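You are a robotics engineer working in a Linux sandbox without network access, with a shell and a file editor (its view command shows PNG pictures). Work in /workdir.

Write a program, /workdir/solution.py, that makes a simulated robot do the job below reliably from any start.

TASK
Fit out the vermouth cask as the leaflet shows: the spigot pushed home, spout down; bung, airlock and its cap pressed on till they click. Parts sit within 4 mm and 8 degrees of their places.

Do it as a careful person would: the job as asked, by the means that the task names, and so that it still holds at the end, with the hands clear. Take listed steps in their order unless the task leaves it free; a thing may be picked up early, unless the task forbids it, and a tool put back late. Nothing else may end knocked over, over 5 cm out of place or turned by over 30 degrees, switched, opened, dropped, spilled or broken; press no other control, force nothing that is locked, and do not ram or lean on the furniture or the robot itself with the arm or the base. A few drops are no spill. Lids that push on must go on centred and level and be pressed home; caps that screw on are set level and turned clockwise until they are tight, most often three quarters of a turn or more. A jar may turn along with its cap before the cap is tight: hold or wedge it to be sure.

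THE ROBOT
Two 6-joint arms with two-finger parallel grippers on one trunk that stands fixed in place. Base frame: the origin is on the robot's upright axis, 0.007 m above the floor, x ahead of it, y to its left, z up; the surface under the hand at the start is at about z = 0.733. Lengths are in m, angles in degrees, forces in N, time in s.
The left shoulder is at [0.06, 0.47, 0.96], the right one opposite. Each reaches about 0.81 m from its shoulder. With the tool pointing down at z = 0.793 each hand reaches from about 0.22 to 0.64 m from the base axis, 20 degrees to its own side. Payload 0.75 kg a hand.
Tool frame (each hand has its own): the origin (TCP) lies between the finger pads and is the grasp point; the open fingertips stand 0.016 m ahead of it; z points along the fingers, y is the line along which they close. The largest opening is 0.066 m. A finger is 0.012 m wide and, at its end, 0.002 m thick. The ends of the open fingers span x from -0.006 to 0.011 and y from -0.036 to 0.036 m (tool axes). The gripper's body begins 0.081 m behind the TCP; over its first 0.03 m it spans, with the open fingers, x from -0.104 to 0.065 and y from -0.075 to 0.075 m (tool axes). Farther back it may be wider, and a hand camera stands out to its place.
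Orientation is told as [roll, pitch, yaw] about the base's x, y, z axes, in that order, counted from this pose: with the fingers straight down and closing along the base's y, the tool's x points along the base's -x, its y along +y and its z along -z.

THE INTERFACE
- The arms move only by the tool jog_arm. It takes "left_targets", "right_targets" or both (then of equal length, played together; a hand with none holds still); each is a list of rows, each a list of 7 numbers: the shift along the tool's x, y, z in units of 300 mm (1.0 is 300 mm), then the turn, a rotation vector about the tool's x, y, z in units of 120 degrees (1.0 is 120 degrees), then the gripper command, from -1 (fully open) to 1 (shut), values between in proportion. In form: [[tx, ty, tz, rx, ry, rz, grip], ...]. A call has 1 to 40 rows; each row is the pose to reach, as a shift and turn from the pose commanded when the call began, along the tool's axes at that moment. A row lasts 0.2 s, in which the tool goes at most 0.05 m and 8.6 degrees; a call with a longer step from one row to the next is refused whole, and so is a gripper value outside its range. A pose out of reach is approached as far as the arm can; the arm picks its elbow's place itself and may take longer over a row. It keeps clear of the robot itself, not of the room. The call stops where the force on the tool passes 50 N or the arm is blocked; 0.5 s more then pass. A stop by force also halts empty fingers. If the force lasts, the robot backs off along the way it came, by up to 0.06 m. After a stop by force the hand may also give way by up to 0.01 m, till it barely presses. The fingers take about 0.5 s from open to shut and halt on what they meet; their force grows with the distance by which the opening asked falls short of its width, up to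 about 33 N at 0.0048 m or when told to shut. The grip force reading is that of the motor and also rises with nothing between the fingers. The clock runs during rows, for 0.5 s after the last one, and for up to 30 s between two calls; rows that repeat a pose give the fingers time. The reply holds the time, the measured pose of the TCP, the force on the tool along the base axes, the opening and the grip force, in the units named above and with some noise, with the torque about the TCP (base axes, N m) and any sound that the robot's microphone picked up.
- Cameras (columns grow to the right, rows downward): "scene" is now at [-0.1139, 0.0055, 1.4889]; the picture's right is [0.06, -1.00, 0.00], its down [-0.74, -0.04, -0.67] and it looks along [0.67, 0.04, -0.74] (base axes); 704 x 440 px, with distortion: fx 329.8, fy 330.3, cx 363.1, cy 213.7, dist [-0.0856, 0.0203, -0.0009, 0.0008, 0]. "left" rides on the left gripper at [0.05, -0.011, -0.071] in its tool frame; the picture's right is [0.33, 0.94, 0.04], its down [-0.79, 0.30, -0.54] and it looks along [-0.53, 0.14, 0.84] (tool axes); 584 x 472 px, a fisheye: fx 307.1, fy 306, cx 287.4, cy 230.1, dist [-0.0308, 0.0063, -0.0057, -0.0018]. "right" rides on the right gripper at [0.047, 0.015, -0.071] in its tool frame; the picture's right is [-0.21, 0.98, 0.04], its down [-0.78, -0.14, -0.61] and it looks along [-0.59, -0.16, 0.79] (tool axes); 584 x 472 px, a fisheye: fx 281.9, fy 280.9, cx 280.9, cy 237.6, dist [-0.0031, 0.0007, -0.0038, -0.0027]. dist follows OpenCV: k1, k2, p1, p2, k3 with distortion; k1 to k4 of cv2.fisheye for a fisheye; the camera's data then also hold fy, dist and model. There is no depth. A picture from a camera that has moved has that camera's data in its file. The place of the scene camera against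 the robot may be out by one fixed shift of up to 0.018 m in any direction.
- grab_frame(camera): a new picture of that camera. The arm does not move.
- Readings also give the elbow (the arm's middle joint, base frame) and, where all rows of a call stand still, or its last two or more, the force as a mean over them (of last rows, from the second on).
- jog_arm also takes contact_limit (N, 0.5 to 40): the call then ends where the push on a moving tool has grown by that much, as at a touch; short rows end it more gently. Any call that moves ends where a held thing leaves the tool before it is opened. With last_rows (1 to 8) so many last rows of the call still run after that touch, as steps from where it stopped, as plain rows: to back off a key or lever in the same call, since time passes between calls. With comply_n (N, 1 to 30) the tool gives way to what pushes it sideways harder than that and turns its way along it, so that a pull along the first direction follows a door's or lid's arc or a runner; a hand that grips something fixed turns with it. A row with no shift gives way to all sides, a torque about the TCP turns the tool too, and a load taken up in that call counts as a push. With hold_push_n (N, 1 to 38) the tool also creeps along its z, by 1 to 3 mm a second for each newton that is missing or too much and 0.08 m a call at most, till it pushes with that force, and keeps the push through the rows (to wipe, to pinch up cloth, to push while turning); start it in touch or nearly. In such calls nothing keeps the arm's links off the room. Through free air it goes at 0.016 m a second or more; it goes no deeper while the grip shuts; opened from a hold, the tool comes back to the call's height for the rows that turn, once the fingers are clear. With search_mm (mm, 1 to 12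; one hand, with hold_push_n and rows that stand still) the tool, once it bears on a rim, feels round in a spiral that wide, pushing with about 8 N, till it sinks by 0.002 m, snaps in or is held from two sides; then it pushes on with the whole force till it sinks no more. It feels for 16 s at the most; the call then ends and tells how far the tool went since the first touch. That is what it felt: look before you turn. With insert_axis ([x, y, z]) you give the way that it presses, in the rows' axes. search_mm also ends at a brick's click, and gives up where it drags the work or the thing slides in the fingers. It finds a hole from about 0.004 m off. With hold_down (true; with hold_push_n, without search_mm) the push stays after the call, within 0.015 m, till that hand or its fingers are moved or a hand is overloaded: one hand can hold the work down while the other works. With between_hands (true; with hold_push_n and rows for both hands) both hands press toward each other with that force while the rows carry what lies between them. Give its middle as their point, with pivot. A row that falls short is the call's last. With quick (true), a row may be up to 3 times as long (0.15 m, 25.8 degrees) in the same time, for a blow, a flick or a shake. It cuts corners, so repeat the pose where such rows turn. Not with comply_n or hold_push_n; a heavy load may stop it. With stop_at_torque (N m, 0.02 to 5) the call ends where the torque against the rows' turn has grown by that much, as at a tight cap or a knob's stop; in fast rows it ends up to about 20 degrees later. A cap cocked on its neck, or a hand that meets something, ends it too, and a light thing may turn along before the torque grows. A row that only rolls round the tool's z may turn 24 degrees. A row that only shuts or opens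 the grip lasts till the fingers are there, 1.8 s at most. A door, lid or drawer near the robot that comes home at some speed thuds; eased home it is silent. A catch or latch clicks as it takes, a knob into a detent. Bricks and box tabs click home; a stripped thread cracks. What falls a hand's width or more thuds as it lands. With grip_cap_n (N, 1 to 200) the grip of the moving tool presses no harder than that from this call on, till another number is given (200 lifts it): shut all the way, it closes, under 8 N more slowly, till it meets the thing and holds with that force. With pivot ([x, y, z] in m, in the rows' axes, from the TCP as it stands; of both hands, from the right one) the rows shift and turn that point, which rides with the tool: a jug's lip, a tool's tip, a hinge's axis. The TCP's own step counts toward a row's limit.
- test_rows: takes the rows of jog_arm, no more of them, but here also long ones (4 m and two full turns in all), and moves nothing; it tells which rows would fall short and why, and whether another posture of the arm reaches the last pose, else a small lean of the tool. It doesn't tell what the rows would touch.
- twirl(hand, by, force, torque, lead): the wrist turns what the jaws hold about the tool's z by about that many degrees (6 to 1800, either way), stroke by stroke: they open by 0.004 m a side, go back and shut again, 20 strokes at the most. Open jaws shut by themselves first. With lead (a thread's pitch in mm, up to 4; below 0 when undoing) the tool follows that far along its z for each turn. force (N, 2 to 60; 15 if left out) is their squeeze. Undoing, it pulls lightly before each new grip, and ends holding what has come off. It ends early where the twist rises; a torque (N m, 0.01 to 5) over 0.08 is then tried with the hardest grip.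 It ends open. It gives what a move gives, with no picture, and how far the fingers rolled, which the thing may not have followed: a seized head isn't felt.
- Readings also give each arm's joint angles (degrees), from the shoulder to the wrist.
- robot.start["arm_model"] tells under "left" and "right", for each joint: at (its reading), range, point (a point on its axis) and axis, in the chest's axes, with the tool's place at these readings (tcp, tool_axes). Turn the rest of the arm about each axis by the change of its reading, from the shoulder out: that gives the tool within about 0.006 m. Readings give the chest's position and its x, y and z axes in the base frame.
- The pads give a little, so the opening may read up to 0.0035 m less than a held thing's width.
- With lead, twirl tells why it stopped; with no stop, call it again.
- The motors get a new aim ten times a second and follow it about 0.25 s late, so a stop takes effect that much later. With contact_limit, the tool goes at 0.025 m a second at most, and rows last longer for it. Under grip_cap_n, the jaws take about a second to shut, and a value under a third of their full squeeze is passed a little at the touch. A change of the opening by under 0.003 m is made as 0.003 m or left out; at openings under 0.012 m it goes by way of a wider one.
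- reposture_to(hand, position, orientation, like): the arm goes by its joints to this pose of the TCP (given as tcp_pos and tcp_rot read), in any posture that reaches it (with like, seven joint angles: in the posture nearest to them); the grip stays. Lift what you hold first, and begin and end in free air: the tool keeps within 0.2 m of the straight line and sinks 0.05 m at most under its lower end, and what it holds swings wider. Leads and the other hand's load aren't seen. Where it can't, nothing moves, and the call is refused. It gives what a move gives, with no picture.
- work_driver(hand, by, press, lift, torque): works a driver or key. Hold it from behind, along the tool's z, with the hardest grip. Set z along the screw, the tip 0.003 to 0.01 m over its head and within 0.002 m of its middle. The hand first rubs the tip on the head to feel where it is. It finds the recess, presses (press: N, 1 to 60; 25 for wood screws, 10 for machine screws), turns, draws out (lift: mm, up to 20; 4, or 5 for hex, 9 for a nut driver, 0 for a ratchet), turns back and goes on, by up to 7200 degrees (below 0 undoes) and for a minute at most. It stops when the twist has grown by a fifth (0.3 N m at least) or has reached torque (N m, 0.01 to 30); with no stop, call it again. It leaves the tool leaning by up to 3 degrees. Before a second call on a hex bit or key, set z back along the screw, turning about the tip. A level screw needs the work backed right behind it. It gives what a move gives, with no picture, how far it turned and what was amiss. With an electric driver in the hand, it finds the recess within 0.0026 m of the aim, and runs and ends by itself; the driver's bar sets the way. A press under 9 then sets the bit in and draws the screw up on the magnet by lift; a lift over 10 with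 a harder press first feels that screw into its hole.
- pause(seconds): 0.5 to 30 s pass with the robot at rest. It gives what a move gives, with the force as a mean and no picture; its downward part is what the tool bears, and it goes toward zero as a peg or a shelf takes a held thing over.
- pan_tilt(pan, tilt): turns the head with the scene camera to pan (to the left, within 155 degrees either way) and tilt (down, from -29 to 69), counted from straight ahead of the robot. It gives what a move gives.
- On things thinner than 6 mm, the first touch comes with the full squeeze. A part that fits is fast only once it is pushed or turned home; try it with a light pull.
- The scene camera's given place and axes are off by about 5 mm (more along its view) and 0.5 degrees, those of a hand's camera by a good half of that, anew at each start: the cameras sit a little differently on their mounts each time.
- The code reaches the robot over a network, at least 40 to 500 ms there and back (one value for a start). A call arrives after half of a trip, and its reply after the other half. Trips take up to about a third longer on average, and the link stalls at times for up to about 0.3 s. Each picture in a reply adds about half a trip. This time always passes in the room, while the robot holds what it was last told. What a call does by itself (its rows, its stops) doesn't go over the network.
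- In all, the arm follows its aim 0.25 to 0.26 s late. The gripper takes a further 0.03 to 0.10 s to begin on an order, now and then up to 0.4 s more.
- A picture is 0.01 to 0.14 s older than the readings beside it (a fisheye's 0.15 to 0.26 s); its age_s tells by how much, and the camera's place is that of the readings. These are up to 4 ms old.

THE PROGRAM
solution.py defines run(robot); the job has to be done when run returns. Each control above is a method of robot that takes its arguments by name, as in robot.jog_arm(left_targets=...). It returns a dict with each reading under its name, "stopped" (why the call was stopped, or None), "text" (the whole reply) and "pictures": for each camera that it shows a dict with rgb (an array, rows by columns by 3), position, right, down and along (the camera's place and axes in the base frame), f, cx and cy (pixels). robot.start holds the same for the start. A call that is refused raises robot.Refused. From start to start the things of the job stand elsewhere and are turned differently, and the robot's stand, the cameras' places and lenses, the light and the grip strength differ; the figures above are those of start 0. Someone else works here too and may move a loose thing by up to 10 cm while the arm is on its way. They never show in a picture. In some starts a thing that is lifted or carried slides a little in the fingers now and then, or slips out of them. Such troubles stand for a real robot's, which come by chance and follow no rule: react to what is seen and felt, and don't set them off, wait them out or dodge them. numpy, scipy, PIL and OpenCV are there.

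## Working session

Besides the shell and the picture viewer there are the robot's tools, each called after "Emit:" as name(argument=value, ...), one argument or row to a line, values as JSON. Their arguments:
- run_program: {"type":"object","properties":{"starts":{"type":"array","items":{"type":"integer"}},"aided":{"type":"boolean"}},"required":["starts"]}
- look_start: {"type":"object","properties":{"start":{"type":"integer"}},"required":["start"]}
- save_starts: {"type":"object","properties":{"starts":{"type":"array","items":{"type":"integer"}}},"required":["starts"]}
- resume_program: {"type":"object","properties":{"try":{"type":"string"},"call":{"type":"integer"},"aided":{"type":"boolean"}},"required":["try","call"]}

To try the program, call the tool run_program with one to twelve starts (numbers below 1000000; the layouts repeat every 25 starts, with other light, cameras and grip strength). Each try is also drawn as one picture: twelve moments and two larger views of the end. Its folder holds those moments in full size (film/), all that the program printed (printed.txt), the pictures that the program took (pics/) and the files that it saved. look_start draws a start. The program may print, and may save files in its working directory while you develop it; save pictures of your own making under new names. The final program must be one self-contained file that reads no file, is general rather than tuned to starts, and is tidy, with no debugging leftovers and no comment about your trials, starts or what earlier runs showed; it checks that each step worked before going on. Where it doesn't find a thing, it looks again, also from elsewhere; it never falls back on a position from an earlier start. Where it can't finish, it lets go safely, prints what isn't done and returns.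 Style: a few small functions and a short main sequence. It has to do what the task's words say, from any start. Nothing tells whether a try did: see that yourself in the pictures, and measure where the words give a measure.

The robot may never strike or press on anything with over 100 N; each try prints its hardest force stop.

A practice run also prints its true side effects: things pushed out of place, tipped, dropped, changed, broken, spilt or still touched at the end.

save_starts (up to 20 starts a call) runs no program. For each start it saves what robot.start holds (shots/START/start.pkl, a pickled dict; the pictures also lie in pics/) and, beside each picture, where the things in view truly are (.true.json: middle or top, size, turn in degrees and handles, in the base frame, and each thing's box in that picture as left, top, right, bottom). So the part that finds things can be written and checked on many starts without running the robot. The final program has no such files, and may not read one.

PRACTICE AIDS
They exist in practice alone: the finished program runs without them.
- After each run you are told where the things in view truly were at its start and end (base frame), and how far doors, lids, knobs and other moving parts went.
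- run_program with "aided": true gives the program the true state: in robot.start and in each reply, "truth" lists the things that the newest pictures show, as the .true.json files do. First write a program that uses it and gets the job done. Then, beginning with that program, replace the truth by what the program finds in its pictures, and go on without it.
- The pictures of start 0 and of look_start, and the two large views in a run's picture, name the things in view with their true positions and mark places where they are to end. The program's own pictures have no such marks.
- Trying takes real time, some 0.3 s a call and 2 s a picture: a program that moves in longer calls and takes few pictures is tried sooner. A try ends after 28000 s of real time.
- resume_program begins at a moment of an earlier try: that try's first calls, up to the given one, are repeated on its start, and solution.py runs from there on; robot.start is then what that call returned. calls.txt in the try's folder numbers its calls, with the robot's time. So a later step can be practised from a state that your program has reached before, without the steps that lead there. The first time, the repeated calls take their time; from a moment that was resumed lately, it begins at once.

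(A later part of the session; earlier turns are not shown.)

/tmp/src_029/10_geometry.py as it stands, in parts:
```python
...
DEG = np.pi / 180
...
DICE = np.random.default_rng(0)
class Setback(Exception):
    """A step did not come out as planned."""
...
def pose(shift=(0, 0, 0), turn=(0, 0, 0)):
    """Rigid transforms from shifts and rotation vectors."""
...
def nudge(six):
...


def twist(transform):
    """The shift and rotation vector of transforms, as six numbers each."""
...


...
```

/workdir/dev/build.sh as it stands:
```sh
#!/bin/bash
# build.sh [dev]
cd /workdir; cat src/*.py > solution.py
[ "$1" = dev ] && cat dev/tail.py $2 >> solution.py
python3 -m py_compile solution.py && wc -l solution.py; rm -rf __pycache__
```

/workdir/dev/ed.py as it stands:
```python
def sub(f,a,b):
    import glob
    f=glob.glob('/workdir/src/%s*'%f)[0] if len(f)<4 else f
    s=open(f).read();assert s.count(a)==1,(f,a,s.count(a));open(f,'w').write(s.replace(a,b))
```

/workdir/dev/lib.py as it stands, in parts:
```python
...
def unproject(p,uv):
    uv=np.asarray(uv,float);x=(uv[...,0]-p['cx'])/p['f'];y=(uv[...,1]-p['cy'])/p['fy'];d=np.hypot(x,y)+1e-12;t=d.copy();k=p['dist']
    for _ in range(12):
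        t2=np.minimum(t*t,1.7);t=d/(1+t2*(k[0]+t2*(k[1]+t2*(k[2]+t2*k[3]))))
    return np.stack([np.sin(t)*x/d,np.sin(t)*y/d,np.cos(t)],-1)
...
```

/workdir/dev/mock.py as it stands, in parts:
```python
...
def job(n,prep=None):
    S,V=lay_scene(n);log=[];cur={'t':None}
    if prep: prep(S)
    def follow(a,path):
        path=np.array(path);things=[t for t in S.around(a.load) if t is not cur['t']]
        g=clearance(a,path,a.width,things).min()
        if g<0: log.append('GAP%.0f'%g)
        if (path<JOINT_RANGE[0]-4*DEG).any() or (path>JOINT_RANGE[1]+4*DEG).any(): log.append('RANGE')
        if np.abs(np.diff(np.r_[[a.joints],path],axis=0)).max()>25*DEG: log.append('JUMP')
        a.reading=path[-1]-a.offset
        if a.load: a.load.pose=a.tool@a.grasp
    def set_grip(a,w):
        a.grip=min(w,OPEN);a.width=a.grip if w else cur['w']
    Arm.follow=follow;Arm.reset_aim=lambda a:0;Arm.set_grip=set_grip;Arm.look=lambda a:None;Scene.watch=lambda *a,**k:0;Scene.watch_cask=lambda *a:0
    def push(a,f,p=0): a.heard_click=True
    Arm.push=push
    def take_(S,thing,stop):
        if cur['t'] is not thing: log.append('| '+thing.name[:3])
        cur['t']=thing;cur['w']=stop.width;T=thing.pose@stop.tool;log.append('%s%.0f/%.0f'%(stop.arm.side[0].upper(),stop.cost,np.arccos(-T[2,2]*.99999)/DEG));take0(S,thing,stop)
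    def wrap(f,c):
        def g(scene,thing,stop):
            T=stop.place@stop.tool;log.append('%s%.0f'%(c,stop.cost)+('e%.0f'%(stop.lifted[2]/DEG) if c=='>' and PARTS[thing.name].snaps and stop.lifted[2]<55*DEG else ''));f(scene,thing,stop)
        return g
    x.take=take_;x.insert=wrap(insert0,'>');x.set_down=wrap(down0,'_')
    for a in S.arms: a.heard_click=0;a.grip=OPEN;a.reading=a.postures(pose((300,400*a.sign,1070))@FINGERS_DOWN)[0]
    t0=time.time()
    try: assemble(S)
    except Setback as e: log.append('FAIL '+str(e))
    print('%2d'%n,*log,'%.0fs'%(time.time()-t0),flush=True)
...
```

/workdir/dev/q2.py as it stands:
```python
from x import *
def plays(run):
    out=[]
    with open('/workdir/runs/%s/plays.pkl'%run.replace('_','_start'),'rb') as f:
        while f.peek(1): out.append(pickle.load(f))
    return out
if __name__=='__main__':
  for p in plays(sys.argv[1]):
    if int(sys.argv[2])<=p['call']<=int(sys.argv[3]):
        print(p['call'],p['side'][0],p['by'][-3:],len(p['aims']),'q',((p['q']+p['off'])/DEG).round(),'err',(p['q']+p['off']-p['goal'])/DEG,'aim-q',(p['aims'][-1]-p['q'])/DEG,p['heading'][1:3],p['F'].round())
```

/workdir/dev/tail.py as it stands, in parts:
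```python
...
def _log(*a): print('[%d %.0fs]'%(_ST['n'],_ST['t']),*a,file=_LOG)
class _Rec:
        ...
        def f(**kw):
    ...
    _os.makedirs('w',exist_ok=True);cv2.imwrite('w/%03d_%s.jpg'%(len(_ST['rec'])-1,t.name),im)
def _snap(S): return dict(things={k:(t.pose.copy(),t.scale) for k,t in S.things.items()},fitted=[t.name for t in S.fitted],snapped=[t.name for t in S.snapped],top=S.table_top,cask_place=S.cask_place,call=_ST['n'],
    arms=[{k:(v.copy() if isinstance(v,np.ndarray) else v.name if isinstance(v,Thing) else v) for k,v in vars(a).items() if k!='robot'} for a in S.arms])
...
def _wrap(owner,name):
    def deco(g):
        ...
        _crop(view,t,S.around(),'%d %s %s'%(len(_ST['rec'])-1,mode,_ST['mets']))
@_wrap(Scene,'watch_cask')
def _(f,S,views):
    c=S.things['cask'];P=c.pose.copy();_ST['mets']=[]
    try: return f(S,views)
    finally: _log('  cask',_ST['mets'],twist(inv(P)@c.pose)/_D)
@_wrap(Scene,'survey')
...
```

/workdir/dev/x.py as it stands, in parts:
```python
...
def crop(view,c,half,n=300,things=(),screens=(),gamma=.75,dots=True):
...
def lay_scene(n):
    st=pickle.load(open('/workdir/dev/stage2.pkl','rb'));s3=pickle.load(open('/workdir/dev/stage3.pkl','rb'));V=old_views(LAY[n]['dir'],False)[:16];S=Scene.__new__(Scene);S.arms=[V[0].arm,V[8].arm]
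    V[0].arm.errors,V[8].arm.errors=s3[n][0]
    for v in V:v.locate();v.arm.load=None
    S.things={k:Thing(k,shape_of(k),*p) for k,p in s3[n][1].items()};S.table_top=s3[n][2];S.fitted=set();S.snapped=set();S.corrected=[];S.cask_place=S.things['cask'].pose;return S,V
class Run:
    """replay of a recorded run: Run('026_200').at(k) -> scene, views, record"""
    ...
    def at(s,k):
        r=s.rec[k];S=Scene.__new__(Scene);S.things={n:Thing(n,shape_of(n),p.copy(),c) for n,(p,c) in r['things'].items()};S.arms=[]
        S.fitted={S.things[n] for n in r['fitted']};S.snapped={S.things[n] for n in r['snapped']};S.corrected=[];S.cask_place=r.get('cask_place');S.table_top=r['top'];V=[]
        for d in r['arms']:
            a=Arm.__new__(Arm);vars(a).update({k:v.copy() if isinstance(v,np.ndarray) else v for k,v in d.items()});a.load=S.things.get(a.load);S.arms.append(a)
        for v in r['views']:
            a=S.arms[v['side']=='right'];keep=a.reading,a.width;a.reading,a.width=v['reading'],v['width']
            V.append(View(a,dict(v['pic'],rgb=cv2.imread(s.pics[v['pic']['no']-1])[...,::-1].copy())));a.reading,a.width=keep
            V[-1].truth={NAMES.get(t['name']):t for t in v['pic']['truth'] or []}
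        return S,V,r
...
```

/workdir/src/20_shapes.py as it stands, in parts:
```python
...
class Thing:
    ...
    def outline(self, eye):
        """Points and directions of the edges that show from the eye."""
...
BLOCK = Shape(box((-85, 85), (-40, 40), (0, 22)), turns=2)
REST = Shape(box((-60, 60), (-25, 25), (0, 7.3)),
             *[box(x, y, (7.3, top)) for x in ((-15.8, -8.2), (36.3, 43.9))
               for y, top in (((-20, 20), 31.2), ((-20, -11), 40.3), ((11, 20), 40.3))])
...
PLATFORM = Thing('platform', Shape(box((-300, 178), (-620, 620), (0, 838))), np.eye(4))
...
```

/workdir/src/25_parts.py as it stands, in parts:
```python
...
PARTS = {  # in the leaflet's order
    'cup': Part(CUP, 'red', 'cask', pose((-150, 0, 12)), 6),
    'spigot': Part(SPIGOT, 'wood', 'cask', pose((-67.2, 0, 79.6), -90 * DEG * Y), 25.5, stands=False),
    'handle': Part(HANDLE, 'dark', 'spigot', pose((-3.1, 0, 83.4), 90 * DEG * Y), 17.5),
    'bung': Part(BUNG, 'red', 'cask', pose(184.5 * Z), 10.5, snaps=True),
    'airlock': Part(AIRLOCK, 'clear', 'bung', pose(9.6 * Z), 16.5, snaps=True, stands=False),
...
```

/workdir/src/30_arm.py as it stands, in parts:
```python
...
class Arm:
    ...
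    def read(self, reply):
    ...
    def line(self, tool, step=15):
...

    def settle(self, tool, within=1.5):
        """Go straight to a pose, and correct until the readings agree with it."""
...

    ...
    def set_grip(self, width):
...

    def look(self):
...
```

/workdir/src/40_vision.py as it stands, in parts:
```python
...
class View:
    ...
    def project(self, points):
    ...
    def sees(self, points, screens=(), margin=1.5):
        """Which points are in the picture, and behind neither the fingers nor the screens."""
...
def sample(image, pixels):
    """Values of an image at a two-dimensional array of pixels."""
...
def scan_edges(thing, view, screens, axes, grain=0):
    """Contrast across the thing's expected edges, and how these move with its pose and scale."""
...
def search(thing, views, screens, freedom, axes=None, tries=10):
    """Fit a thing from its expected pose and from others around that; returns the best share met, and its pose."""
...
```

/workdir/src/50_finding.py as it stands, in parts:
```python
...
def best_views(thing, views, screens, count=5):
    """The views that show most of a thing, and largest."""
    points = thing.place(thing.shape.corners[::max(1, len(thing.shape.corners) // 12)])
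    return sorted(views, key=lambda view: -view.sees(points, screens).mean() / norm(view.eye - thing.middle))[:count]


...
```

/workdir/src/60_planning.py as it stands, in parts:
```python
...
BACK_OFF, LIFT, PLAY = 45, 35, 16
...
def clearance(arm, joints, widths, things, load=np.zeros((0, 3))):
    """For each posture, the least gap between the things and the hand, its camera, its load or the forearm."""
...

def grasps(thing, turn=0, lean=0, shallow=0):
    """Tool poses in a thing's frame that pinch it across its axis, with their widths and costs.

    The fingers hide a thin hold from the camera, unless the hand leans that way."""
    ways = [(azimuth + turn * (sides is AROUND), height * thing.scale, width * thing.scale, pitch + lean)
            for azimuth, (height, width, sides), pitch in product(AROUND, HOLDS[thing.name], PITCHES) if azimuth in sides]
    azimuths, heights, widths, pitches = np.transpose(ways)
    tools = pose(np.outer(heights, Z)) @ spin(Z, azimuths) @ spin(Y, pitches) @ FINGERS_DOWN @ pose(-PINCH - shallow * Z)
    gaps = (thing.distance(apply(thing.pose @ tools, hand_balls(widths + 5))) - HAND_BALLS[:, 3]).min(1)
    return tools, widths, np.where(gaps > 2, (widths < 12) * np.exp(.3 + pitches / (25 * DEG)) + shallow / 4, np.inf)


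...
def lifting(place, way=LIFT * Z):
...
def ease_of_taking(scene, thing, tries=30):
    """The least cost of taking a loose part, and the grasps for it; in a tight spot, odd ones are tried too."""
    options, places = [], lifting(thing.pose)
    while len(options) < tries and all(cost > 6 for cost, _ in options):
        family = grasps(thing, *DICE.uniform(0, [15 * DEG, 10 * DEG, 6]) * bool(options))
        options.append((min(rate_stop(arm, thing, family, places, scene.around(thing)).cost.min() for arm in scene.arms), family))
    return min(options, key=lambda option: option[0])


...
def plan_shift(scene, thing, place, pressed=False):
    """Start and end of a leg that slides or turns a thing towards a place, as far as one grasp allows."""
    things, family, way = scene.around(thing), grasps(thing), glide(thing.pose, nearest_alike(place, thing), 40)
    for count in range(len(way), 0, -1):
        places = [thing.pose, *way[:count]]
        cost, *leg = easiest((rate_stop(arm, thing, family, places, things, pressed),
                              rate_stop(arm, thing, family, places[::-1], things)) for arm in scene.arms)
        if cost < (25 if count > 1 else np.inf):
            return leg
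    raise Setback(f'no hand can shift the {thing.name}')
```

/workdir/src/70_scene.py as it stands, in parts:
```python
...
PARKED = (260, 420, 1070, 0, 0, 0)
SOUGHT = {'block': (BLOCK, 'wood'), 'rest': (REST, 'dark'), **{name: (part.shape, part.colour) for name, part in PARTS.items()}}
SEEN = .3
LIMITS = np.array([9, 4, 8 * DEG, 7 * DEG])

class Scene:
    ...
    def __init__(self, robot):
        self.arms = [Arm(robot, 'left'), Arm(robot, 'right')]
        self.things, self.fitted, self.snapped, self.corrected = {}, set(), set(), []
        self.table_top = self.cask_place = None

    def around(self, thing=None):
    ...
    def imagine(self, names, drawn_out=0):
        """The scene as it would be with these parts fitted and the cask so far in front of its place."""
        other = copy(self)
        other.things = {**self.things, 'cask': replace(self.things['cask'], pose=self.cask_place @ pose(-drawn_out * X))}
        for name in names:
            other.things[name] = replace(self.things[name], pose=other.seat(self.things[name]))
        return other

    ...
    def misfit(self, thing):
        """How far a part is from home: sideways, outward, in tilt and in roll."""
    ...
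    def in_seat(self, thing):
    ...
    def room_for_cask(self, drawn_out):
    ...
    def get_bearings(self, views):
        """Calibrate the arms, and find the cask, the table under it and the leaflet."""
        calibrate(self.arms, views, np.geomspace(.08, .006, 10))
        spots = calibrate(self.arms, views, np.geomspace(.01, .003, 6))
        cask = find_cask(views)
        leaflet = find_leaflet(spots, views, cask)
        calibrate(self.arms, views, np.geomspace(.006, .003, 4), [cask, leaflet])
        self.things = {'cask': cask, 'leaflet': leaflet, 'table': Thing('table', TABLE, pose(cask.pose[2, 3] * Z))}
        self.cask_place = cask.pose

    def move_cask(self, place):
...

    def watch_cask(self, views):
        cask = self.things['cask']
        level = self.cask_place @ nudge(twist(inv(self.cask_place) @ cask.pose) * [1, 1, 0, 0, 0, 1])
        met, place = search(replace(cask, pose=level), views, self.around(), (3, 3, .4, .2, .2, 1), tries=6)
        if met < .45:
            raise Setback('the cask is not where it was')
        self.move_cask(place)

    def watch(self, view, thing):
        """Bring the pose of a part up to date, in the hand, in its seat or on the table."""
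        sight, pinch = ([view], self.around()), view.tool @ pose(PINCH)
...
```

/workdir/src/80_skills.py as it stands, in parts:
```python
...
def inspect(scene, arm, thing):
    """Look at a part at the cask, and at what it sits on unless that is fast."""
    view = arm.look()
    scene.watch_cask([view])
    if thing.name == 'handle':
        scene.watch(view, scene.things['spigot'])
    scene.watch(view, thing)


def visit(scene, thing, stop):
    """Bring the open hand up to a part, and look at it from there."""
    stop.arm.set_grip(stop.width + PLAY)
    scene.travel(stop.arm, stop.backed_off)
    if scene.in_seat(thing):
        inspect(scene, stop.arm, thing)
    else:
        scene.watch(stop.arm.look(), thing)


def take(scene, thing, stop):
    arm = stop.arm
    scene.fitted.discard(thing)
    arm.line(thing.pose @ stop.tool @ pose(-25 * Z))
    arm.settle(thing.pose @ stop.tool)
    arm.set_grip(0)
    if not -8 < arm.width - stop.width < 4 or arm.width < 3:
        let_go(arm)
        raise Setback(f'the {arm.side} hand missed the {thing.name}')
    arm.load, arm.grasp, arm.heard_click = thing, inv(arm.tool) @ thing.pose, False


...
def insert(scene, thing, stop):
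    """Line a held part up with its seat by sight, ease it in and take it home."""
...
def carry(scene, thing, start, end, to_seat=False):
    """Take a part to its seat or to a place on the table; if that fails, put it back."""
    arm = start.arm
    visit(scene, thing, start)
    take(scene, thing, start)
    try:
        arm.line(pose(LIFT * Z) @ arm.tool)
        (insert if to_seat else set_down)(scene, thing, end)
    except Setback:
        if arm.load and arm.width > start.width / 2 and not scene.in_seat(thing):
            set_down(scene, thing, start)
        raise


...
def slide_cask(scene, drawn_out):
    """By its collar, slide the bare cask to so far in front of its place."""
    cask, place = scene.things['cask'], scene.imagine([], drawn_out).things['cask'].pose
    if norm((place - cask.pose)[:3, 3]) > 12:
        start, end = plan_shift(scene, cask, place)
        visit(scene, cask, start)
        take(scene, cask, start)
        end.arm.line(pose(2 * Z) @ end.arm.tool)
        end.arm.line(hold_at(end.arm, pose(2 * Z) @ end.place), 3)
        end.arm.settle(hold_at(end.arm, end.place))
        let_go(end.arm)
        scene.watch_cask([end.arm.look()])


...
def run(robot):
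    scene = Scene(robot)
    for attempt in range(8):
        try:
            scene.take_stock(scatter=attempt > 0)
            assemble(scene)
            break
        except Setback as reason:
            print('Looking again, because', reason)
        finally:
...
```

View /workdir/dev/v.jpg

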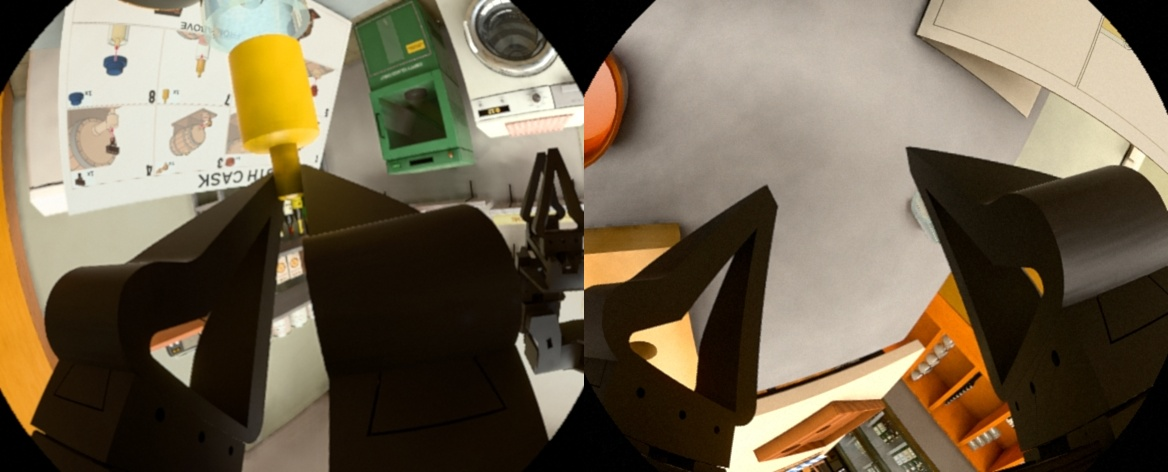

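```bash
cd /workdir/dev; cat > /workdir/dev/gap.py <<'E'
# gap.py run rec a b : least commanded clearance to each thing (as in record rec) during calls a..b
from x import *
from q2 import plays
R=Run(sys.argv[1]);S,V,r=R.at(int(sys.argv[2]))
for p in plays(sys.argv[1]):
    if int(sys.argv[3])<=p['call']<=int(sys.argv[4]):
        a=S.arms[p['side']=='right'];q=np.r_[[p['aim0']],p['aims']];q=ndimage.zoom(q+np.linspace(p['q0']-p['aim0'],p['q']-p['aims'][-1],len(q))+p['off'],(3,1),order=1,mode='nearest')
        g={n:clearance(a,q,50,[t]).min() for n,t in S.things.items()}
        print(p['call'],p['side'][0],p['by'][-3:-1],{n:round(v) for n,v in g.items() if v<25})
E
python3 gap.py 036_323 9 98 115; cat > /tmp/g.py <<'E'
import sys; sys.path.insert(0,'/workdir/dev')
from x import *
R=Run('036_323')
for k in range(2,11):
    for v in R.rec[k]['views']:
        print(k,R.rec[k]['call'],[(t['centre'],t['yaw']) for t in v['pic']['truth'] if t['name']=='airlock body'])
cv2.imwrite('/workdir/dev/v.jpg',np.hstack([cv2.imread(p) for p in R.pics[19:21]]))
E
python3 /tmp/g.py
```

```text
98 l ['slide_cask', 'line'] {'cask': -2}
99 l ['slide_cask', 'line'] {'cask': -2}
100 l ['settle', 'line'] {'cask': 0}
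101 l ['settle', 'line'] {'cask': 0}
102 l ['settle', 'line'] {'cask': 0}
103 l ['settle', 'line'] {'cask': 0}
104 l ['slide_cask', 'let_go'] {'cask': 0}
105 l ['slide_cask', 'let_go'] {'cask': 0}
106 l ['let_go', 'line'] {'cask': 1}
108 r ['carry', 'visit'] {}
111 l ['hover', 'move'] {}
114 r ['travel', 'move'] {'cask': 24}
3 68 [([0.637, -0.082, 0.762], 133.0)]
5 76 [([0.637, -0.082, 0.762], 133.0)]
6 85 [([0.637, -0.082, 0.762], 133.0)]
8 91 [([0.637, -0.082, 0.762], 133.0)]
10 115 [([0.752, -0.11, 0.762], -121.0)]
```

View /workdir/runs/036_start323/film.png

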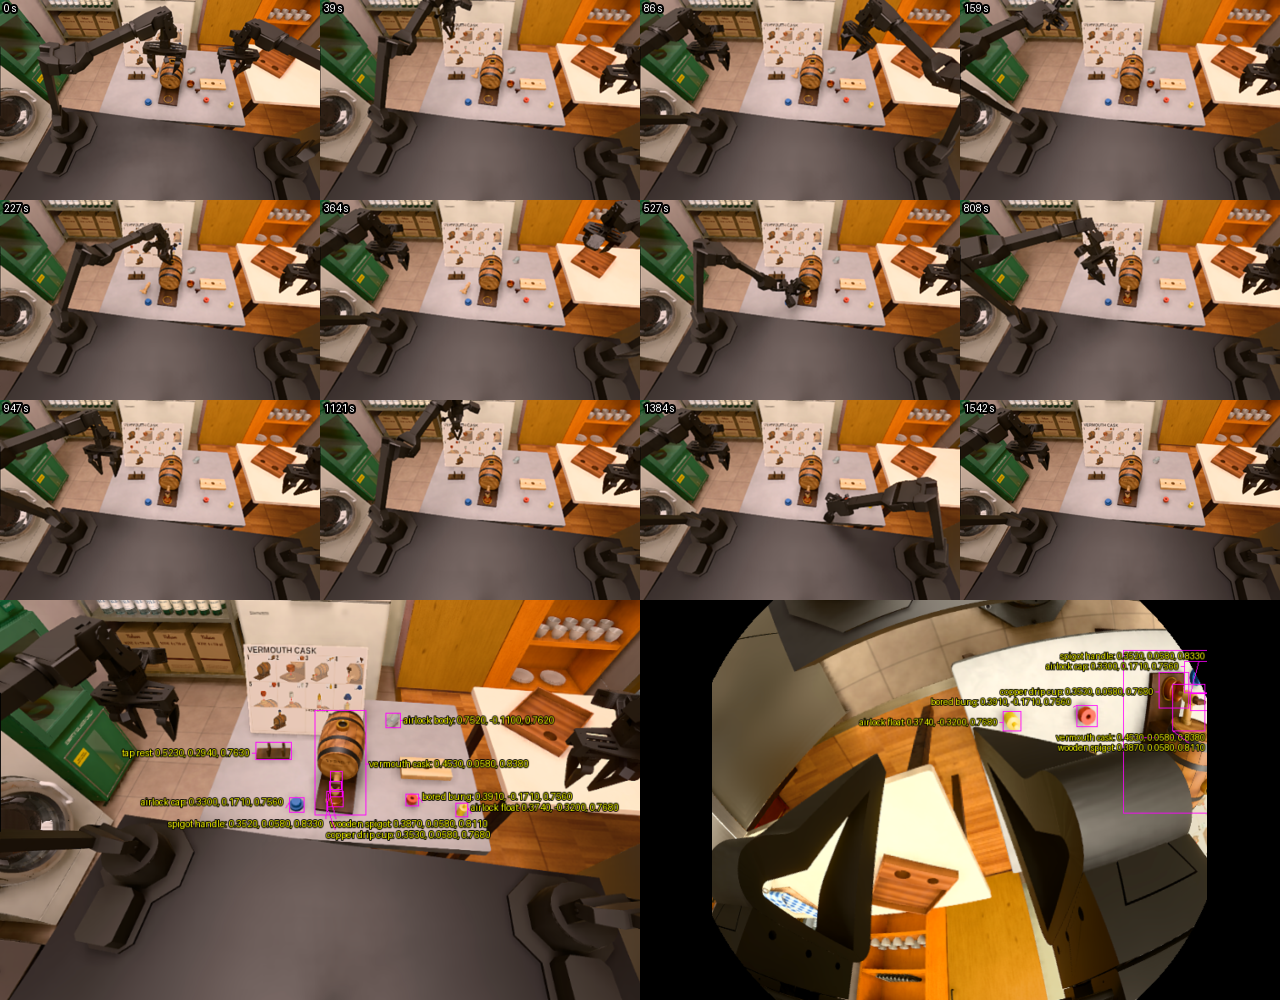

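```bash
cd /workdir/dev; cat > /tmp/g.py <<'E'
import sys; sys.path.insert(0,'/workdir/dev')
from x import *
from multiprocessing import Pool
def job(name):
    R=Run(name);out=[]
    for k,r in enumerate(R.rec):
        if r['kind']!='watch' or k>90: continue
        S,V,r=R.at(k);c=S.things['cask'];v=V[0];t=S.things[r['name']]
        n=v.sees(c.outline(v.eye)[0],[o for o in S.around(c) if o.name!='table']).sum()
        near=norm((t.middle-c.middle)[:2])<130
        if near and n>150: continue
        met,P=search(c,V,S.around(),(3,3,.4,.2,.2,1),tries=2)
        out.append((int(n),round(met,2),round(norm((P-c.pose)[:3,3]),1),'N' if near else 't'))
    return out
o=sorted(sum(Pool(2).map(job,[d.split('/')[-1] for d in glob.glob('/workdir/runs/029*')+glob.glob('/workdir/runs/036*')],1),[]))
print(len(o),sum(x[0]<8 for x in o));print(' '.join('%d:%.2f/%.0f%s'%x for x in o if 8<=x[0]<130 or x[0]>=130 and x[1]<.6))
E
time python3 /tmp/g.py; grep -n -E "survey|STOCK|not found" ../runs/036_start311/log.txt | cut -c1-130 | head; cat st.py
```

```text
221 25
8:0.10/0t 9:0.31/1t 10:0.43/1t 11:0.36/0t 14:0.32/2t 29:0.50/0t 36:0.67/0N 37:0.68/0N 38:0.02/0t 44:0.67/0N 45:0.62/2t 45:0.63/2t 45:0.72/0N 46:0.66/2t 48:0.53/0N 48:0.56/1t 49:0.63/2t 49:0.66/2t 50:0.66/2t 50:0.69/0N 50:0.72/1N 50:0.74/0N 52:0.68/0N 53:0.73/0N 54:0.67/0N 54:0.76/0N 55:0.63/0N 55:0.65/0N 55:0.67/1t 55:0.76/0N 60:0.66/0N 62:0.62/0N 62:0.62/0N 62:0.63/0N 62:0.69/2N 64:0.76/0N 64:0.77/0N 65:0.60/0N 65:0.61/1t 65:0.63/0N 65:0.66/0N 67:0.68/0N 67:0.68/0N 67:0.68/0N 68:0.38/2t 68:0.64/0N 69:0.43/1t 69:0.69/0N 69:0.70/0N 69:0.70/0N 71:0.37/1t 72:0.39/2t 72:0.42/1t 73:0.36/1t 73:0.63/0N 73:0.67/0N 73:0.67/1t 74:0.39/2t 76:0.68/0N 76:0.68/0N 77:0.64/0N 78:0.69/0N 78:0.69/0N 78:0.73/0N 79:0.71/0N 80:0.65/0N 80:0.65/0N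 80:0.69/0N 80:0.71/0N 80:0.72/0N 81:0.71/0N 81:0.73/0N 81:0.74/0N 82:0.71/0N 83:0.62/0N 83:0.67/1N 85:0.67/0N 85:0.70/0N 85:0.70/0N 86:0.70/0N 86:0.78/0N 88:0.72/0N 89:0.67/0N 90:0.71/0N 90:0.73/0N 91:0.66/0N 92:0.66/0N 92:0.68/0N 93:0.65/0N 93:0.65/0N 94:0.70/0N 95:0.70/0N 96:0.59/0N 97:0.65/0N 97:0.69/0N 100:0.65/0N 100:0.70/0N 101:0.63/0N 102:0.61/0N 102:0.64/0N 102:0.66/0N 103:0.56/0N 103:0.64/0N 103:0.66/0N 104:0.65/0N 104:0.66/0N 105:0.66/0N 106:0.65/0N 106:0.82/0N 107:0.58/0N 107:0.64/0N 107:0.66/0N 108:0.66/0N 108:0.67/0N 109:0.60/0N 109:0.67/0N 109:0.68/0N 109:0.71/0N 109:0.75/0N 110:0.71/0N 111:0.66/0N 114:0.63/0N 115:0.63/0N 116:0.62/0N 117:0.63/0N 117:0.65/0N 117:0.66/2N 119:0.54/1t 119:0.67/0N 120:0.61/0N 120:0.64/0N 120:0.65/0N 120:0.68/0N 121:0.66/0N 121:0.68/0N 122:0.60/0N 123:0.64/0N 124:0.60/0N 124:0.60/0N 125:0.70/0N 126:0.63/0N 126:0.75/0N 126:0.82/0N 130:0.53/0N 130:0.57/2t 134:0.55/0N 142:0.54/0N 145:0.53/0N 390:0.50/1t 393:0.49/1t 394:0.51/2t 401:0.52/1t 404:0.50/3t 451:0.52/1t 529:0.59/0t 551:0.59/1t 563:0.59/2t 583:0.54/0t 600:0.59/1t
1:[61 132s] survey#0
2:[61 132s] STOCK#1 cask [392. 127. 833.] z1.00; leaflet [506. 415. 873.] z1.00; table [500.   0. 712.] z1.00; block [582. -50. 74
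94:[314 702s] survey#46
96:[314 702s] SETBACK the airlock was not found ['_run_code', '<module>', 'run', 'take_stock'] [65.9, 65.5]
97:[373 842s] survey#47
99:[373 842s] SETBACK the airlock was not found ['_run_code', '<module>', 'run', 'take_stock'] [65.9, 65.5]
100:[431 981s] survey#48
102:[431 981s] STOCK#49 missing []
107:[501 1149s] survey#52
109:[501 1149s] STOCK#53 airlock [ 402. -210.  770.] z0.95; missing []
# st.py run k seeds: replay of take_stock on survey record k
from x import *
import x
def stock(name,k,seed=0):
    S,V,r=Run(name).at(k);x.DICE=np.random.default_rng(seed);S.survey=lambda s:V;T={}
    for v in V:T.update(v.truth)
    log=[]
    def f(t,*a):
        m,p=find(t,*a);log.append('%s %.2f %.0f'%(t.name,m,norm(replace(t,pose=p).middle-np.array(T[t.name]['centre'])*1e3) if t.name in T else -1));return m,p
    x.find=f
    try:S.take_stock()
    except Setback as e: log.append(str(e))
    print(name,k,seed,'|'.join(log),flush=True);return S,V,T
if __name__=='__main__':
    for seed in range(int(sys.argv[3])): stock(sys.argv[1],int(sys.argv[2]),seed)
real	0m6.329s
user	0m10.341s
sys	0m0.267s
```

```bash
cd /workdir/dev; cat > /tmp/g.py <<'E'
import sys; sys.path.insert(0,'/workdir/dev')
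from x import *
R=Run('036_311');ims=[]
for k in (46,52):
    S,V,r=R.at(k);t=S.things['airlock'];known=[PLATFORM,S.things['cask'],S.things['leaflet']]
    B=best_views(t,V,known);m,P=search(t,B,known,(2,2,1,1,1,6));print(m,[round(search(t,[v],known,(2,2,1,1,1,6),tries=2)[0],2) for v in B])
    ims+=[crop(v,t.middle,60,260,[t] if k==46 else []) for v in B]
cv2.imwrite('/workdir/dev/v.jpg',np.vstack([np.hstack(ims[:5]),np.hstack(ims[5:])]))
E
python3 /tmp/g.py; grep "airlock table" ../runs/036_start311/log.txt | cut -c1-100
```

```text
0.18674745427915967 [np.float64(0.46), np.float64(0.21), np.float64(0.06), np.float64(0.11), np.float64(0.01)]
0.19931322583546693 [np.float64(0.38), np.float64(0.02), np.float64(0.08), np.float64(0.27), np.float64(0.14)]
[86 217s]   watch#5 airlock table [0.49, 0.48] [ 0.1  1.  -2.4  0.1 -0.   0. ]
[102 252s]   watch#8 airlock table [0.36, 0.36] [ 0.6  6.6  0.1  0.7  0.1 -0. ]
```

View /workdir/dev/v.jpg

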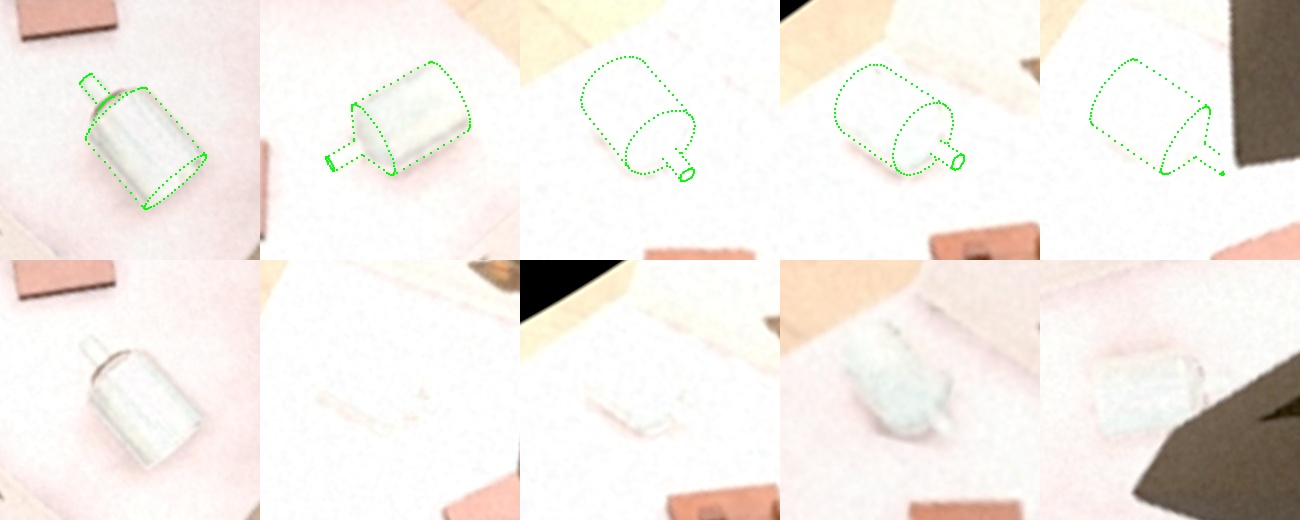

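```bash
cd /workdir/dev; cat > /tmp/e.py <<'E'
import sys; sys.path.insert(0,'/workdir/dev')
from ed import sub
sub('50','''    """The views that show most of a thing, and largest."""
    points = thing.place(thing.shape.corners[::max(1, len(thing.shape.corners) // 12)])
    return sorted(views, key=lambda view: -view.sees(points, screens).mean() / norm(view.eye - thing.middle))[:count]
''','''    """The views that show most of a thing, largest and least washed out."""
    points = thing.place(thing.shape.inside[:20])

    def merit(view):
        darkness = 255 - sample(view.picture['rgb'], view.project(points[None])).min(2).mean()
        return view.sees(points, screens).mean() * min(darkness, 30) / norm(view.eye - thing.middle)

    return sorted(views, key=merit)[-count:]
''')
sub('70',"""SOUGHT = {'block': (BLOCK, 'wood'), 'rest': (REST, 'dark'), **{name: (part.shape, part.colour) for name, part in PARTS.items()}}
""","""SOUGHT = {'block': (BLOCK, 'wood'), 'rest': (REST, 'dark'),
          **{name: (PARTS[name].shape, PARTS[name].colour) for name in sorted(PARTS, key='airlock'.__eq__)}}
""")
sub('70',"""        self.things, self.fitted, self.snapped, self.corrected = {}, set(), set(), []
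        self.table_top = self.cask_place = None
""","""        self.things, self.fitted, self.snapped, self.corrected, self.letdowns = {}, set(), set(), [], []
        self.table_top, self.drawn_out = None, 0
""")
sub('70',"""        other = copy(self)
        other.things = {**self.things, 'cask': replace(self.things['cask'], pose=self.cask_place @ pose(-drawn_out * X))}
""","""        other, cask = copy(self), self.things['cask']
        other.things = {**self.things, 'cask': replace(cask, pose=cask.pose @ pose((self.drawn_out - drawn_out) * X))}
""")
sub('70',"        self.cask_place = cask.pose\n","")
sub('70','''    def watch_cask(self, views):
        cask = self.things['cask']
        level = self.cask_place @ nudge(twist(inv(self.cask_place) @ cask.pose) * [1, 1, 0, 0, 0, 1])
        met, place = search(replace(cask, pose=level), views, self.around(), (3, 3, .4, .2, .2, 1), tries=6)
        if met < .45:
            raise Setback('the cask is not where it was')
        self.move_cask(place)
''','''    def watch_cask(self, views):
        """Bring the pose of the cask up to date, if the views show enough of it."""
        cask, table = self.things['cask'], self.things['table'].pose
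        level = table @ nudge(twist(inv(table) @ cask.pose) * [1, 1, 0, 0, 0, 1])
        met, place = search(replace(cask, pose=level), views, self.around(), (3, 3, .4, .2, .2, 1), tries=6)
        if met > .45:
            self.move_cask(place)
        elif met < SEEN and sum(len(scan_edges(cask, view, self.around(), table)[0]) for view in views) > 30:
            raise Setback('the cask is not where it was')
''')
sub('60','''    options, places = [], lifting(thing.pose)
    while len(options) < tries and all(cost > 6 for cost, _ in options):
        family = grasps(thing, *DICE''','''    options, places = [], lifting(thing.pose)
    while len(options) < tries and all(cost > 6 for cost, _ in options):
        family = grasps(scene, thing, *DICE''')
sub('60','def grasps(thing, turn','def grasps(scene, thing, turn')
sub('60','grasps(thing), glide','grasps(scene, thing), glide')
sub('60','''    The fingers hide a thin hold from the camera, unless the hand leans that way."""''','''    Thin holds cost more where the fingers hide them from the camera, as do holds like those that have failed."""''')
sub('60','''    return tools, widths, np.where(gaps > 2, (widths < 12) * np.exp(.3 + pitches / (25 * DEG)) + shallow / 4, np.inf)
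''','''    distrust = sum(1.5 * np.exp(-norm((tools[:, 2] - tool[2]) * [2, 2, 2, .1], axis=1) ** 2)
                   for other, tool in scene.letdowns if other is thing)
    return tools, widths, np.where(gaps > 2, (widths < 12) * np.exp(.3 + pitches / (25 * DEG)) + shallow / 4 + distrust, np.inf)
''')
sub('80','''    arm = stop.arm
    scene.fitted.discard(thing)
    arm.line(thing.pose @ stop.tool @ pose(-25 * Z))
    arm.settle(thing.pose @ stop.tool)
    arm.set_grip(0)
    if not -8 < arm.width - stop.width < 4 or arm.width < 3:
''','''    arm, tool = stop.arm, thing.pose @ stop.tool
    scene.fitted.discard(thing)
    arm.line(tool @ pose(-25 * Z))
    arm.settle(tool)
    if norm((arm.tool - tool)[:3, 3]) < 5:
        arm.set_grip(0)
    if not stop.width / 2 < arm.width < stop.width + 4:
''')
sub('80','''    """Look at a part at the cask, and at what it sits on unless that is fast."""
    view = arm.look()
    scene.watch_cask([view])
    if thing.name == 'handle':
''','''    """Look at a part and at the cask; at the tap, also at the spigot that takes the handle."""
    view = arm.look()
    scene.watch_cask([view])
    if thing.name == 'handle' and scene.misfit(thing)[0] < 15:
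''')
sub('80','''    if scene.in_seat(thing):
        inspect(scene, stop.arm, thing)
    else:
        scene.watch(stop.arm.look(), thing)
''','''    inspect(scene, stop.arm, thing)
''')
sub('80','''    visit(scene, thing, start)
    take(scene, thing, start)
    try:
        arm.line(pose(LIFT * Z) @ arm.tool)
        (insert if to_seat else set_down)(scene, thing, end)
    except Setback:
''','''    try:
        visit(scene, thing, start)
        take(scene, thing, start)
        arm.line(pose(LIFT * Z) @ arm.tool)
        (insert if to_seat else set_down)(scene, thing, end)
    except Setback:
        scene.letdowns.append((thing, start.tool))
''')
sub('80','''    cask, place = scene.things['cask'], scene.imagine([], drawn_out).things['cask'].pose
    if norm((place - cask.pose)[:3, 3]) > 12:
        start, end = plan_shift(scene, cask, place)
        visit(scene, cask, start)
        take(scene, cask, start)
''','''    cask = scene.things['cask']
    if drawn_out != scene.drawn_out and scene.room_for_cask(drawn_out):
        start, end = plan_shift(scene, cask, scene.imagine([], drawn_out).things['cask'].pose)
        visit(scene, cask, start)
        take(scene, cask, start)
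        scene.drawn_out = drawn_out
''')
sub('80','range(8)','range(12)')
E
python3 /tmp/e.py; sed -i 's/cask_place=S.cask_place/drawn_out=S.drawn_out/' tail.py; sed -i "s/S.cask_place=S.things\['cask'\].pose/S.drawn_out=0;S.letdowns=[]/; s/S.cask_place=r.get('cask_place')/S.drawn_out=r.get('drawn_out',0);S.letdowns=[]/" x.py; grep -n cask_place *.py ../src/*; (python3 st.py 036_311 46 1; python3 st.py 036_311 47 1)& python3 st.py 036_311 52 1;python3 st.py 036_311 0 1; wait
```

```text
036_311 46 0 airlock 0.22 157
036_311 52 0 airlock 0.33 3
036_311 47 0 airlock 0.29 3|the airlock was not found
036_311 0 0 block 0.71 6|rest 0.66 3|cup 0.82 4|spigot 0.51 4|handle 0.79 6|bung 0.80 7|float 0.61 4|cap 0.75 7|airlock 0.43 6
```

```bash
cd /workdir/dev; cat > /tmp/e.py <<'E'
import sys; sys.path.insert(0,'/workdir/dev')
from ed import sub
sub('70','''    def watch_cask(self, views):
        """Bring the pose of the cask up to date, if the views show enough of it."""''','''    def spot_cask(self, views):
        """The pose of the cask in the views; its last one if they show too little of it."""''')
sub('70','''        if met > .45:
            self.move_cask(place)
        elif met < SEEN and sum(len(scan_edges(cask, view, self.around(), table)[0]) for view in views) > 30:
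            raise Setback('the cask is not where it was')
''','''        if met < SEEN and sum(len(scan_edges(cask, view, self.around(), table)[0]) for view in views) > 30:
            raise Setback('the cask is not where it was')
        return place if met > .45 else cask.pose
''')
sub('70','self.watch_cask(views)','self.move_cask(self.spot_cask(views))')
sub('70',"if met > SEEN:\n                    self.things[name]","if met > (.6 * SEEN if colour == 'clear' else SEEN):\n                    self.things[name]")
sub('80','''    """Look at a part and at the cask; at the tap, also at the spigot that takes the handle."""
    view = arm.look()
    scene.watch_cask([view])
    if thing.name == 'handle' and scene.misfit(thing)[0] < 15:
''','''    """Look at a part at the cask, and at what it sits on unless that is fast."""
    view = arm.look()
    scene.move_cask(scene.spot_cask([view]))
    if thing.name == 'handle':
''')
sub('80','''stop.backed_off)
    inspect(scene, stop.arm, thing)
''','''stop.backed_off)
    if scene.in_seat(thing):
        return inspect(scene, stop.arm, thing)
    view = stop.arm.look()
    scene.spot_cask([view])
    scene.watch(view, thing)
''')
sub('80','scene.watch_cask([end.arm.look()])','scene.move_cask(scene.spot_cask([end.arm.look()]))')
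sub('60','''    costs = np.where(fine, costs + tilt ** 2 + np.maximum(0, -held[0, :, 2, 0]), np.inf)
''','''    looking_up = np.maximum(0, -held[0, :, 2, 0])
    costs = np.where(fine, costs + tilt ** 2 + looking_up * (1 + 2 * pressed * looking_up), np.inf)
''')
E
python3 /tmp/e.py; python3 - <<'E'
s=open('/workdir/dev/tail.py').read()
s=s.replace("""@_wrap(Scene,'watch_cask')
def _(f,S,views):
    c=S.things['cask'];P=c.pose.copy();_ST['mets']=[]
    try: return f(S,views)
    finally: _log('  cask',_ST['mets'],twist(inv(P)@c.pose)/_D)""","""@_wrap(Scene,'spot_cask')
def _(f,S,views):
    c=S.things['cask'];P=Q=c.pose.copy();_ST['mets']=[]
    try: Q=f(S,views);return Q
    finally: _log('  cask',_ST['mets'],twist(inv(P)@Q)/_D)""")
open('/workdir/dev/tail.py','w').write(s)
E
./build.sh dev; python3 mock.py 11 13 21 22| cut -c1-170
```

```text
1531 solution.pymultiprocessing.pool.RemoteTraceback: 
"""
Traceback (most recent call last):
  File "/workdir/dev/mock.py", line 31, in job
    try: assemble(S)
         ~~~~~~~~^^^
  File "/workdir/src/80_skills.py", line 185, in assemble
    bring_out(scene)
    ~~~~~~~~~^^^^^^^
  File "/workdir/src/80_skills.py", line 177, in bring_out
    slide_cask(scene, min(costs, key=costs.get))
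    ~~~~~~~~~~^^^^^^^^^^^^^^^^^^^^^^^^^^^^^^^^^^
  File "/workdir/src/80_skills.py", line 141, in slide_cask
    visit(scene, cask, start)
    ~~~~~^^^^^^^^^^^^^^^^^^^^
  File "/workdir/src/80_skills.py", line 19, in visit
    scene.spot_cask([view])
    ~~~~~~~~~~~~~~~^^^^^^^^
  File "/workdir/src/70_scene.py", line 143, in spot_cask
    met, place = search(replace(cask, pose=level), views, self.around(), (3, 3, .4, .2, .2, 1), tries=6)
                 ~~~~~~^^^^^^^^^^^^^^^^^^^^^^^^^^^^^^^^^^^^^^^^^^^^^^^^^^^^^^^^^^^^^^^^^^^^^^^^^^^^^^^^^
  File "/workdir/src/40_vision.py", line 120, in search
    met = fit(option, views, screens, freedom, axes, ROUGH + FINE if index else FINE * 2)
  File "/workdir/src/40_vision.py", line 102, in fit
    contrast, slope = map(np.concatenate, zip(*[scan_edges(thing, view, screens, axes, grain) for view in views]))
                                                ~~~~~~~~~~^^^^^^^^^^^^^^^^^^^^^^^^^^^^^^^^^^^
  File "/workdir/src/40_vision.py", line 64, in scan_edges
    points, along = thing.outline(view.eye)
                                  ^^^^^^^^
AttributeError: 'NoneType' object has no attribute 'eye'
"""

The above exception was the direct cause of the following exception:

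Traceback (most recent call last):
  File "/workdir/dev/mock.py", line 35, in <module>
    if __name__=='__main__': Pool(2).map(job,[int(a) for a in sys.argv[1:]] or sorted(LAY),1)
                             ~~~~~~~~~~~^^^^^^^^^^^^^^^^^^^^^^^^^^^^^^^^^^^^^^^^^^^^^^^^^^^^^
AttributeError: 'NoneType' object has no attribute 'eye'
```

```bash
cd /workdir/dev; sed -i "s/Scene.watch_cask=lambda \*a:0/Scene.spot_cask=lambda s,v:s.things['cask'].pose/" mock.py; python3 mock.py 11 13 21 22 2>&1 | tail -5| cut -c1-170
```

```text
13 | cas L1/0 | flo L2/30 _1 | cas L1/0 | cup L1/10 >1 | spi L2/9 >2 L2/20 | han R3/40 >3 | bun L1/20 >1 | air R1/7 >5e51 | flo L2/10 >3 | cap L1/20 >2 20s
11 | cas L0/0 | air L2/13 _1 | cas L0/0 | cup L1/20 >1 | spi L3/17 >2 L3/41 | han R1/20 >1 | bun R2/50 >5e46 | air L2/21 >2 | flo L2/20 >4 | cap R3/60 >6e51 28s
21 | cap L3/30 _1 | cup L1/10 >2 | spi L1/1 >3 L2/10 | han R2/30 >2 | bun L1/10 >1 | air R1/12 >3 | flo R3/60 >5 | cap L1/10 >1 21s
22 | cup R1/30 >2 | spi L2/19 >2 | han R2/30 >2 | bun R1/10 _1 L1/30 >2 | air R1/7 >4 | flo L2/30 >4 | cap L1/40 >2 17s
```

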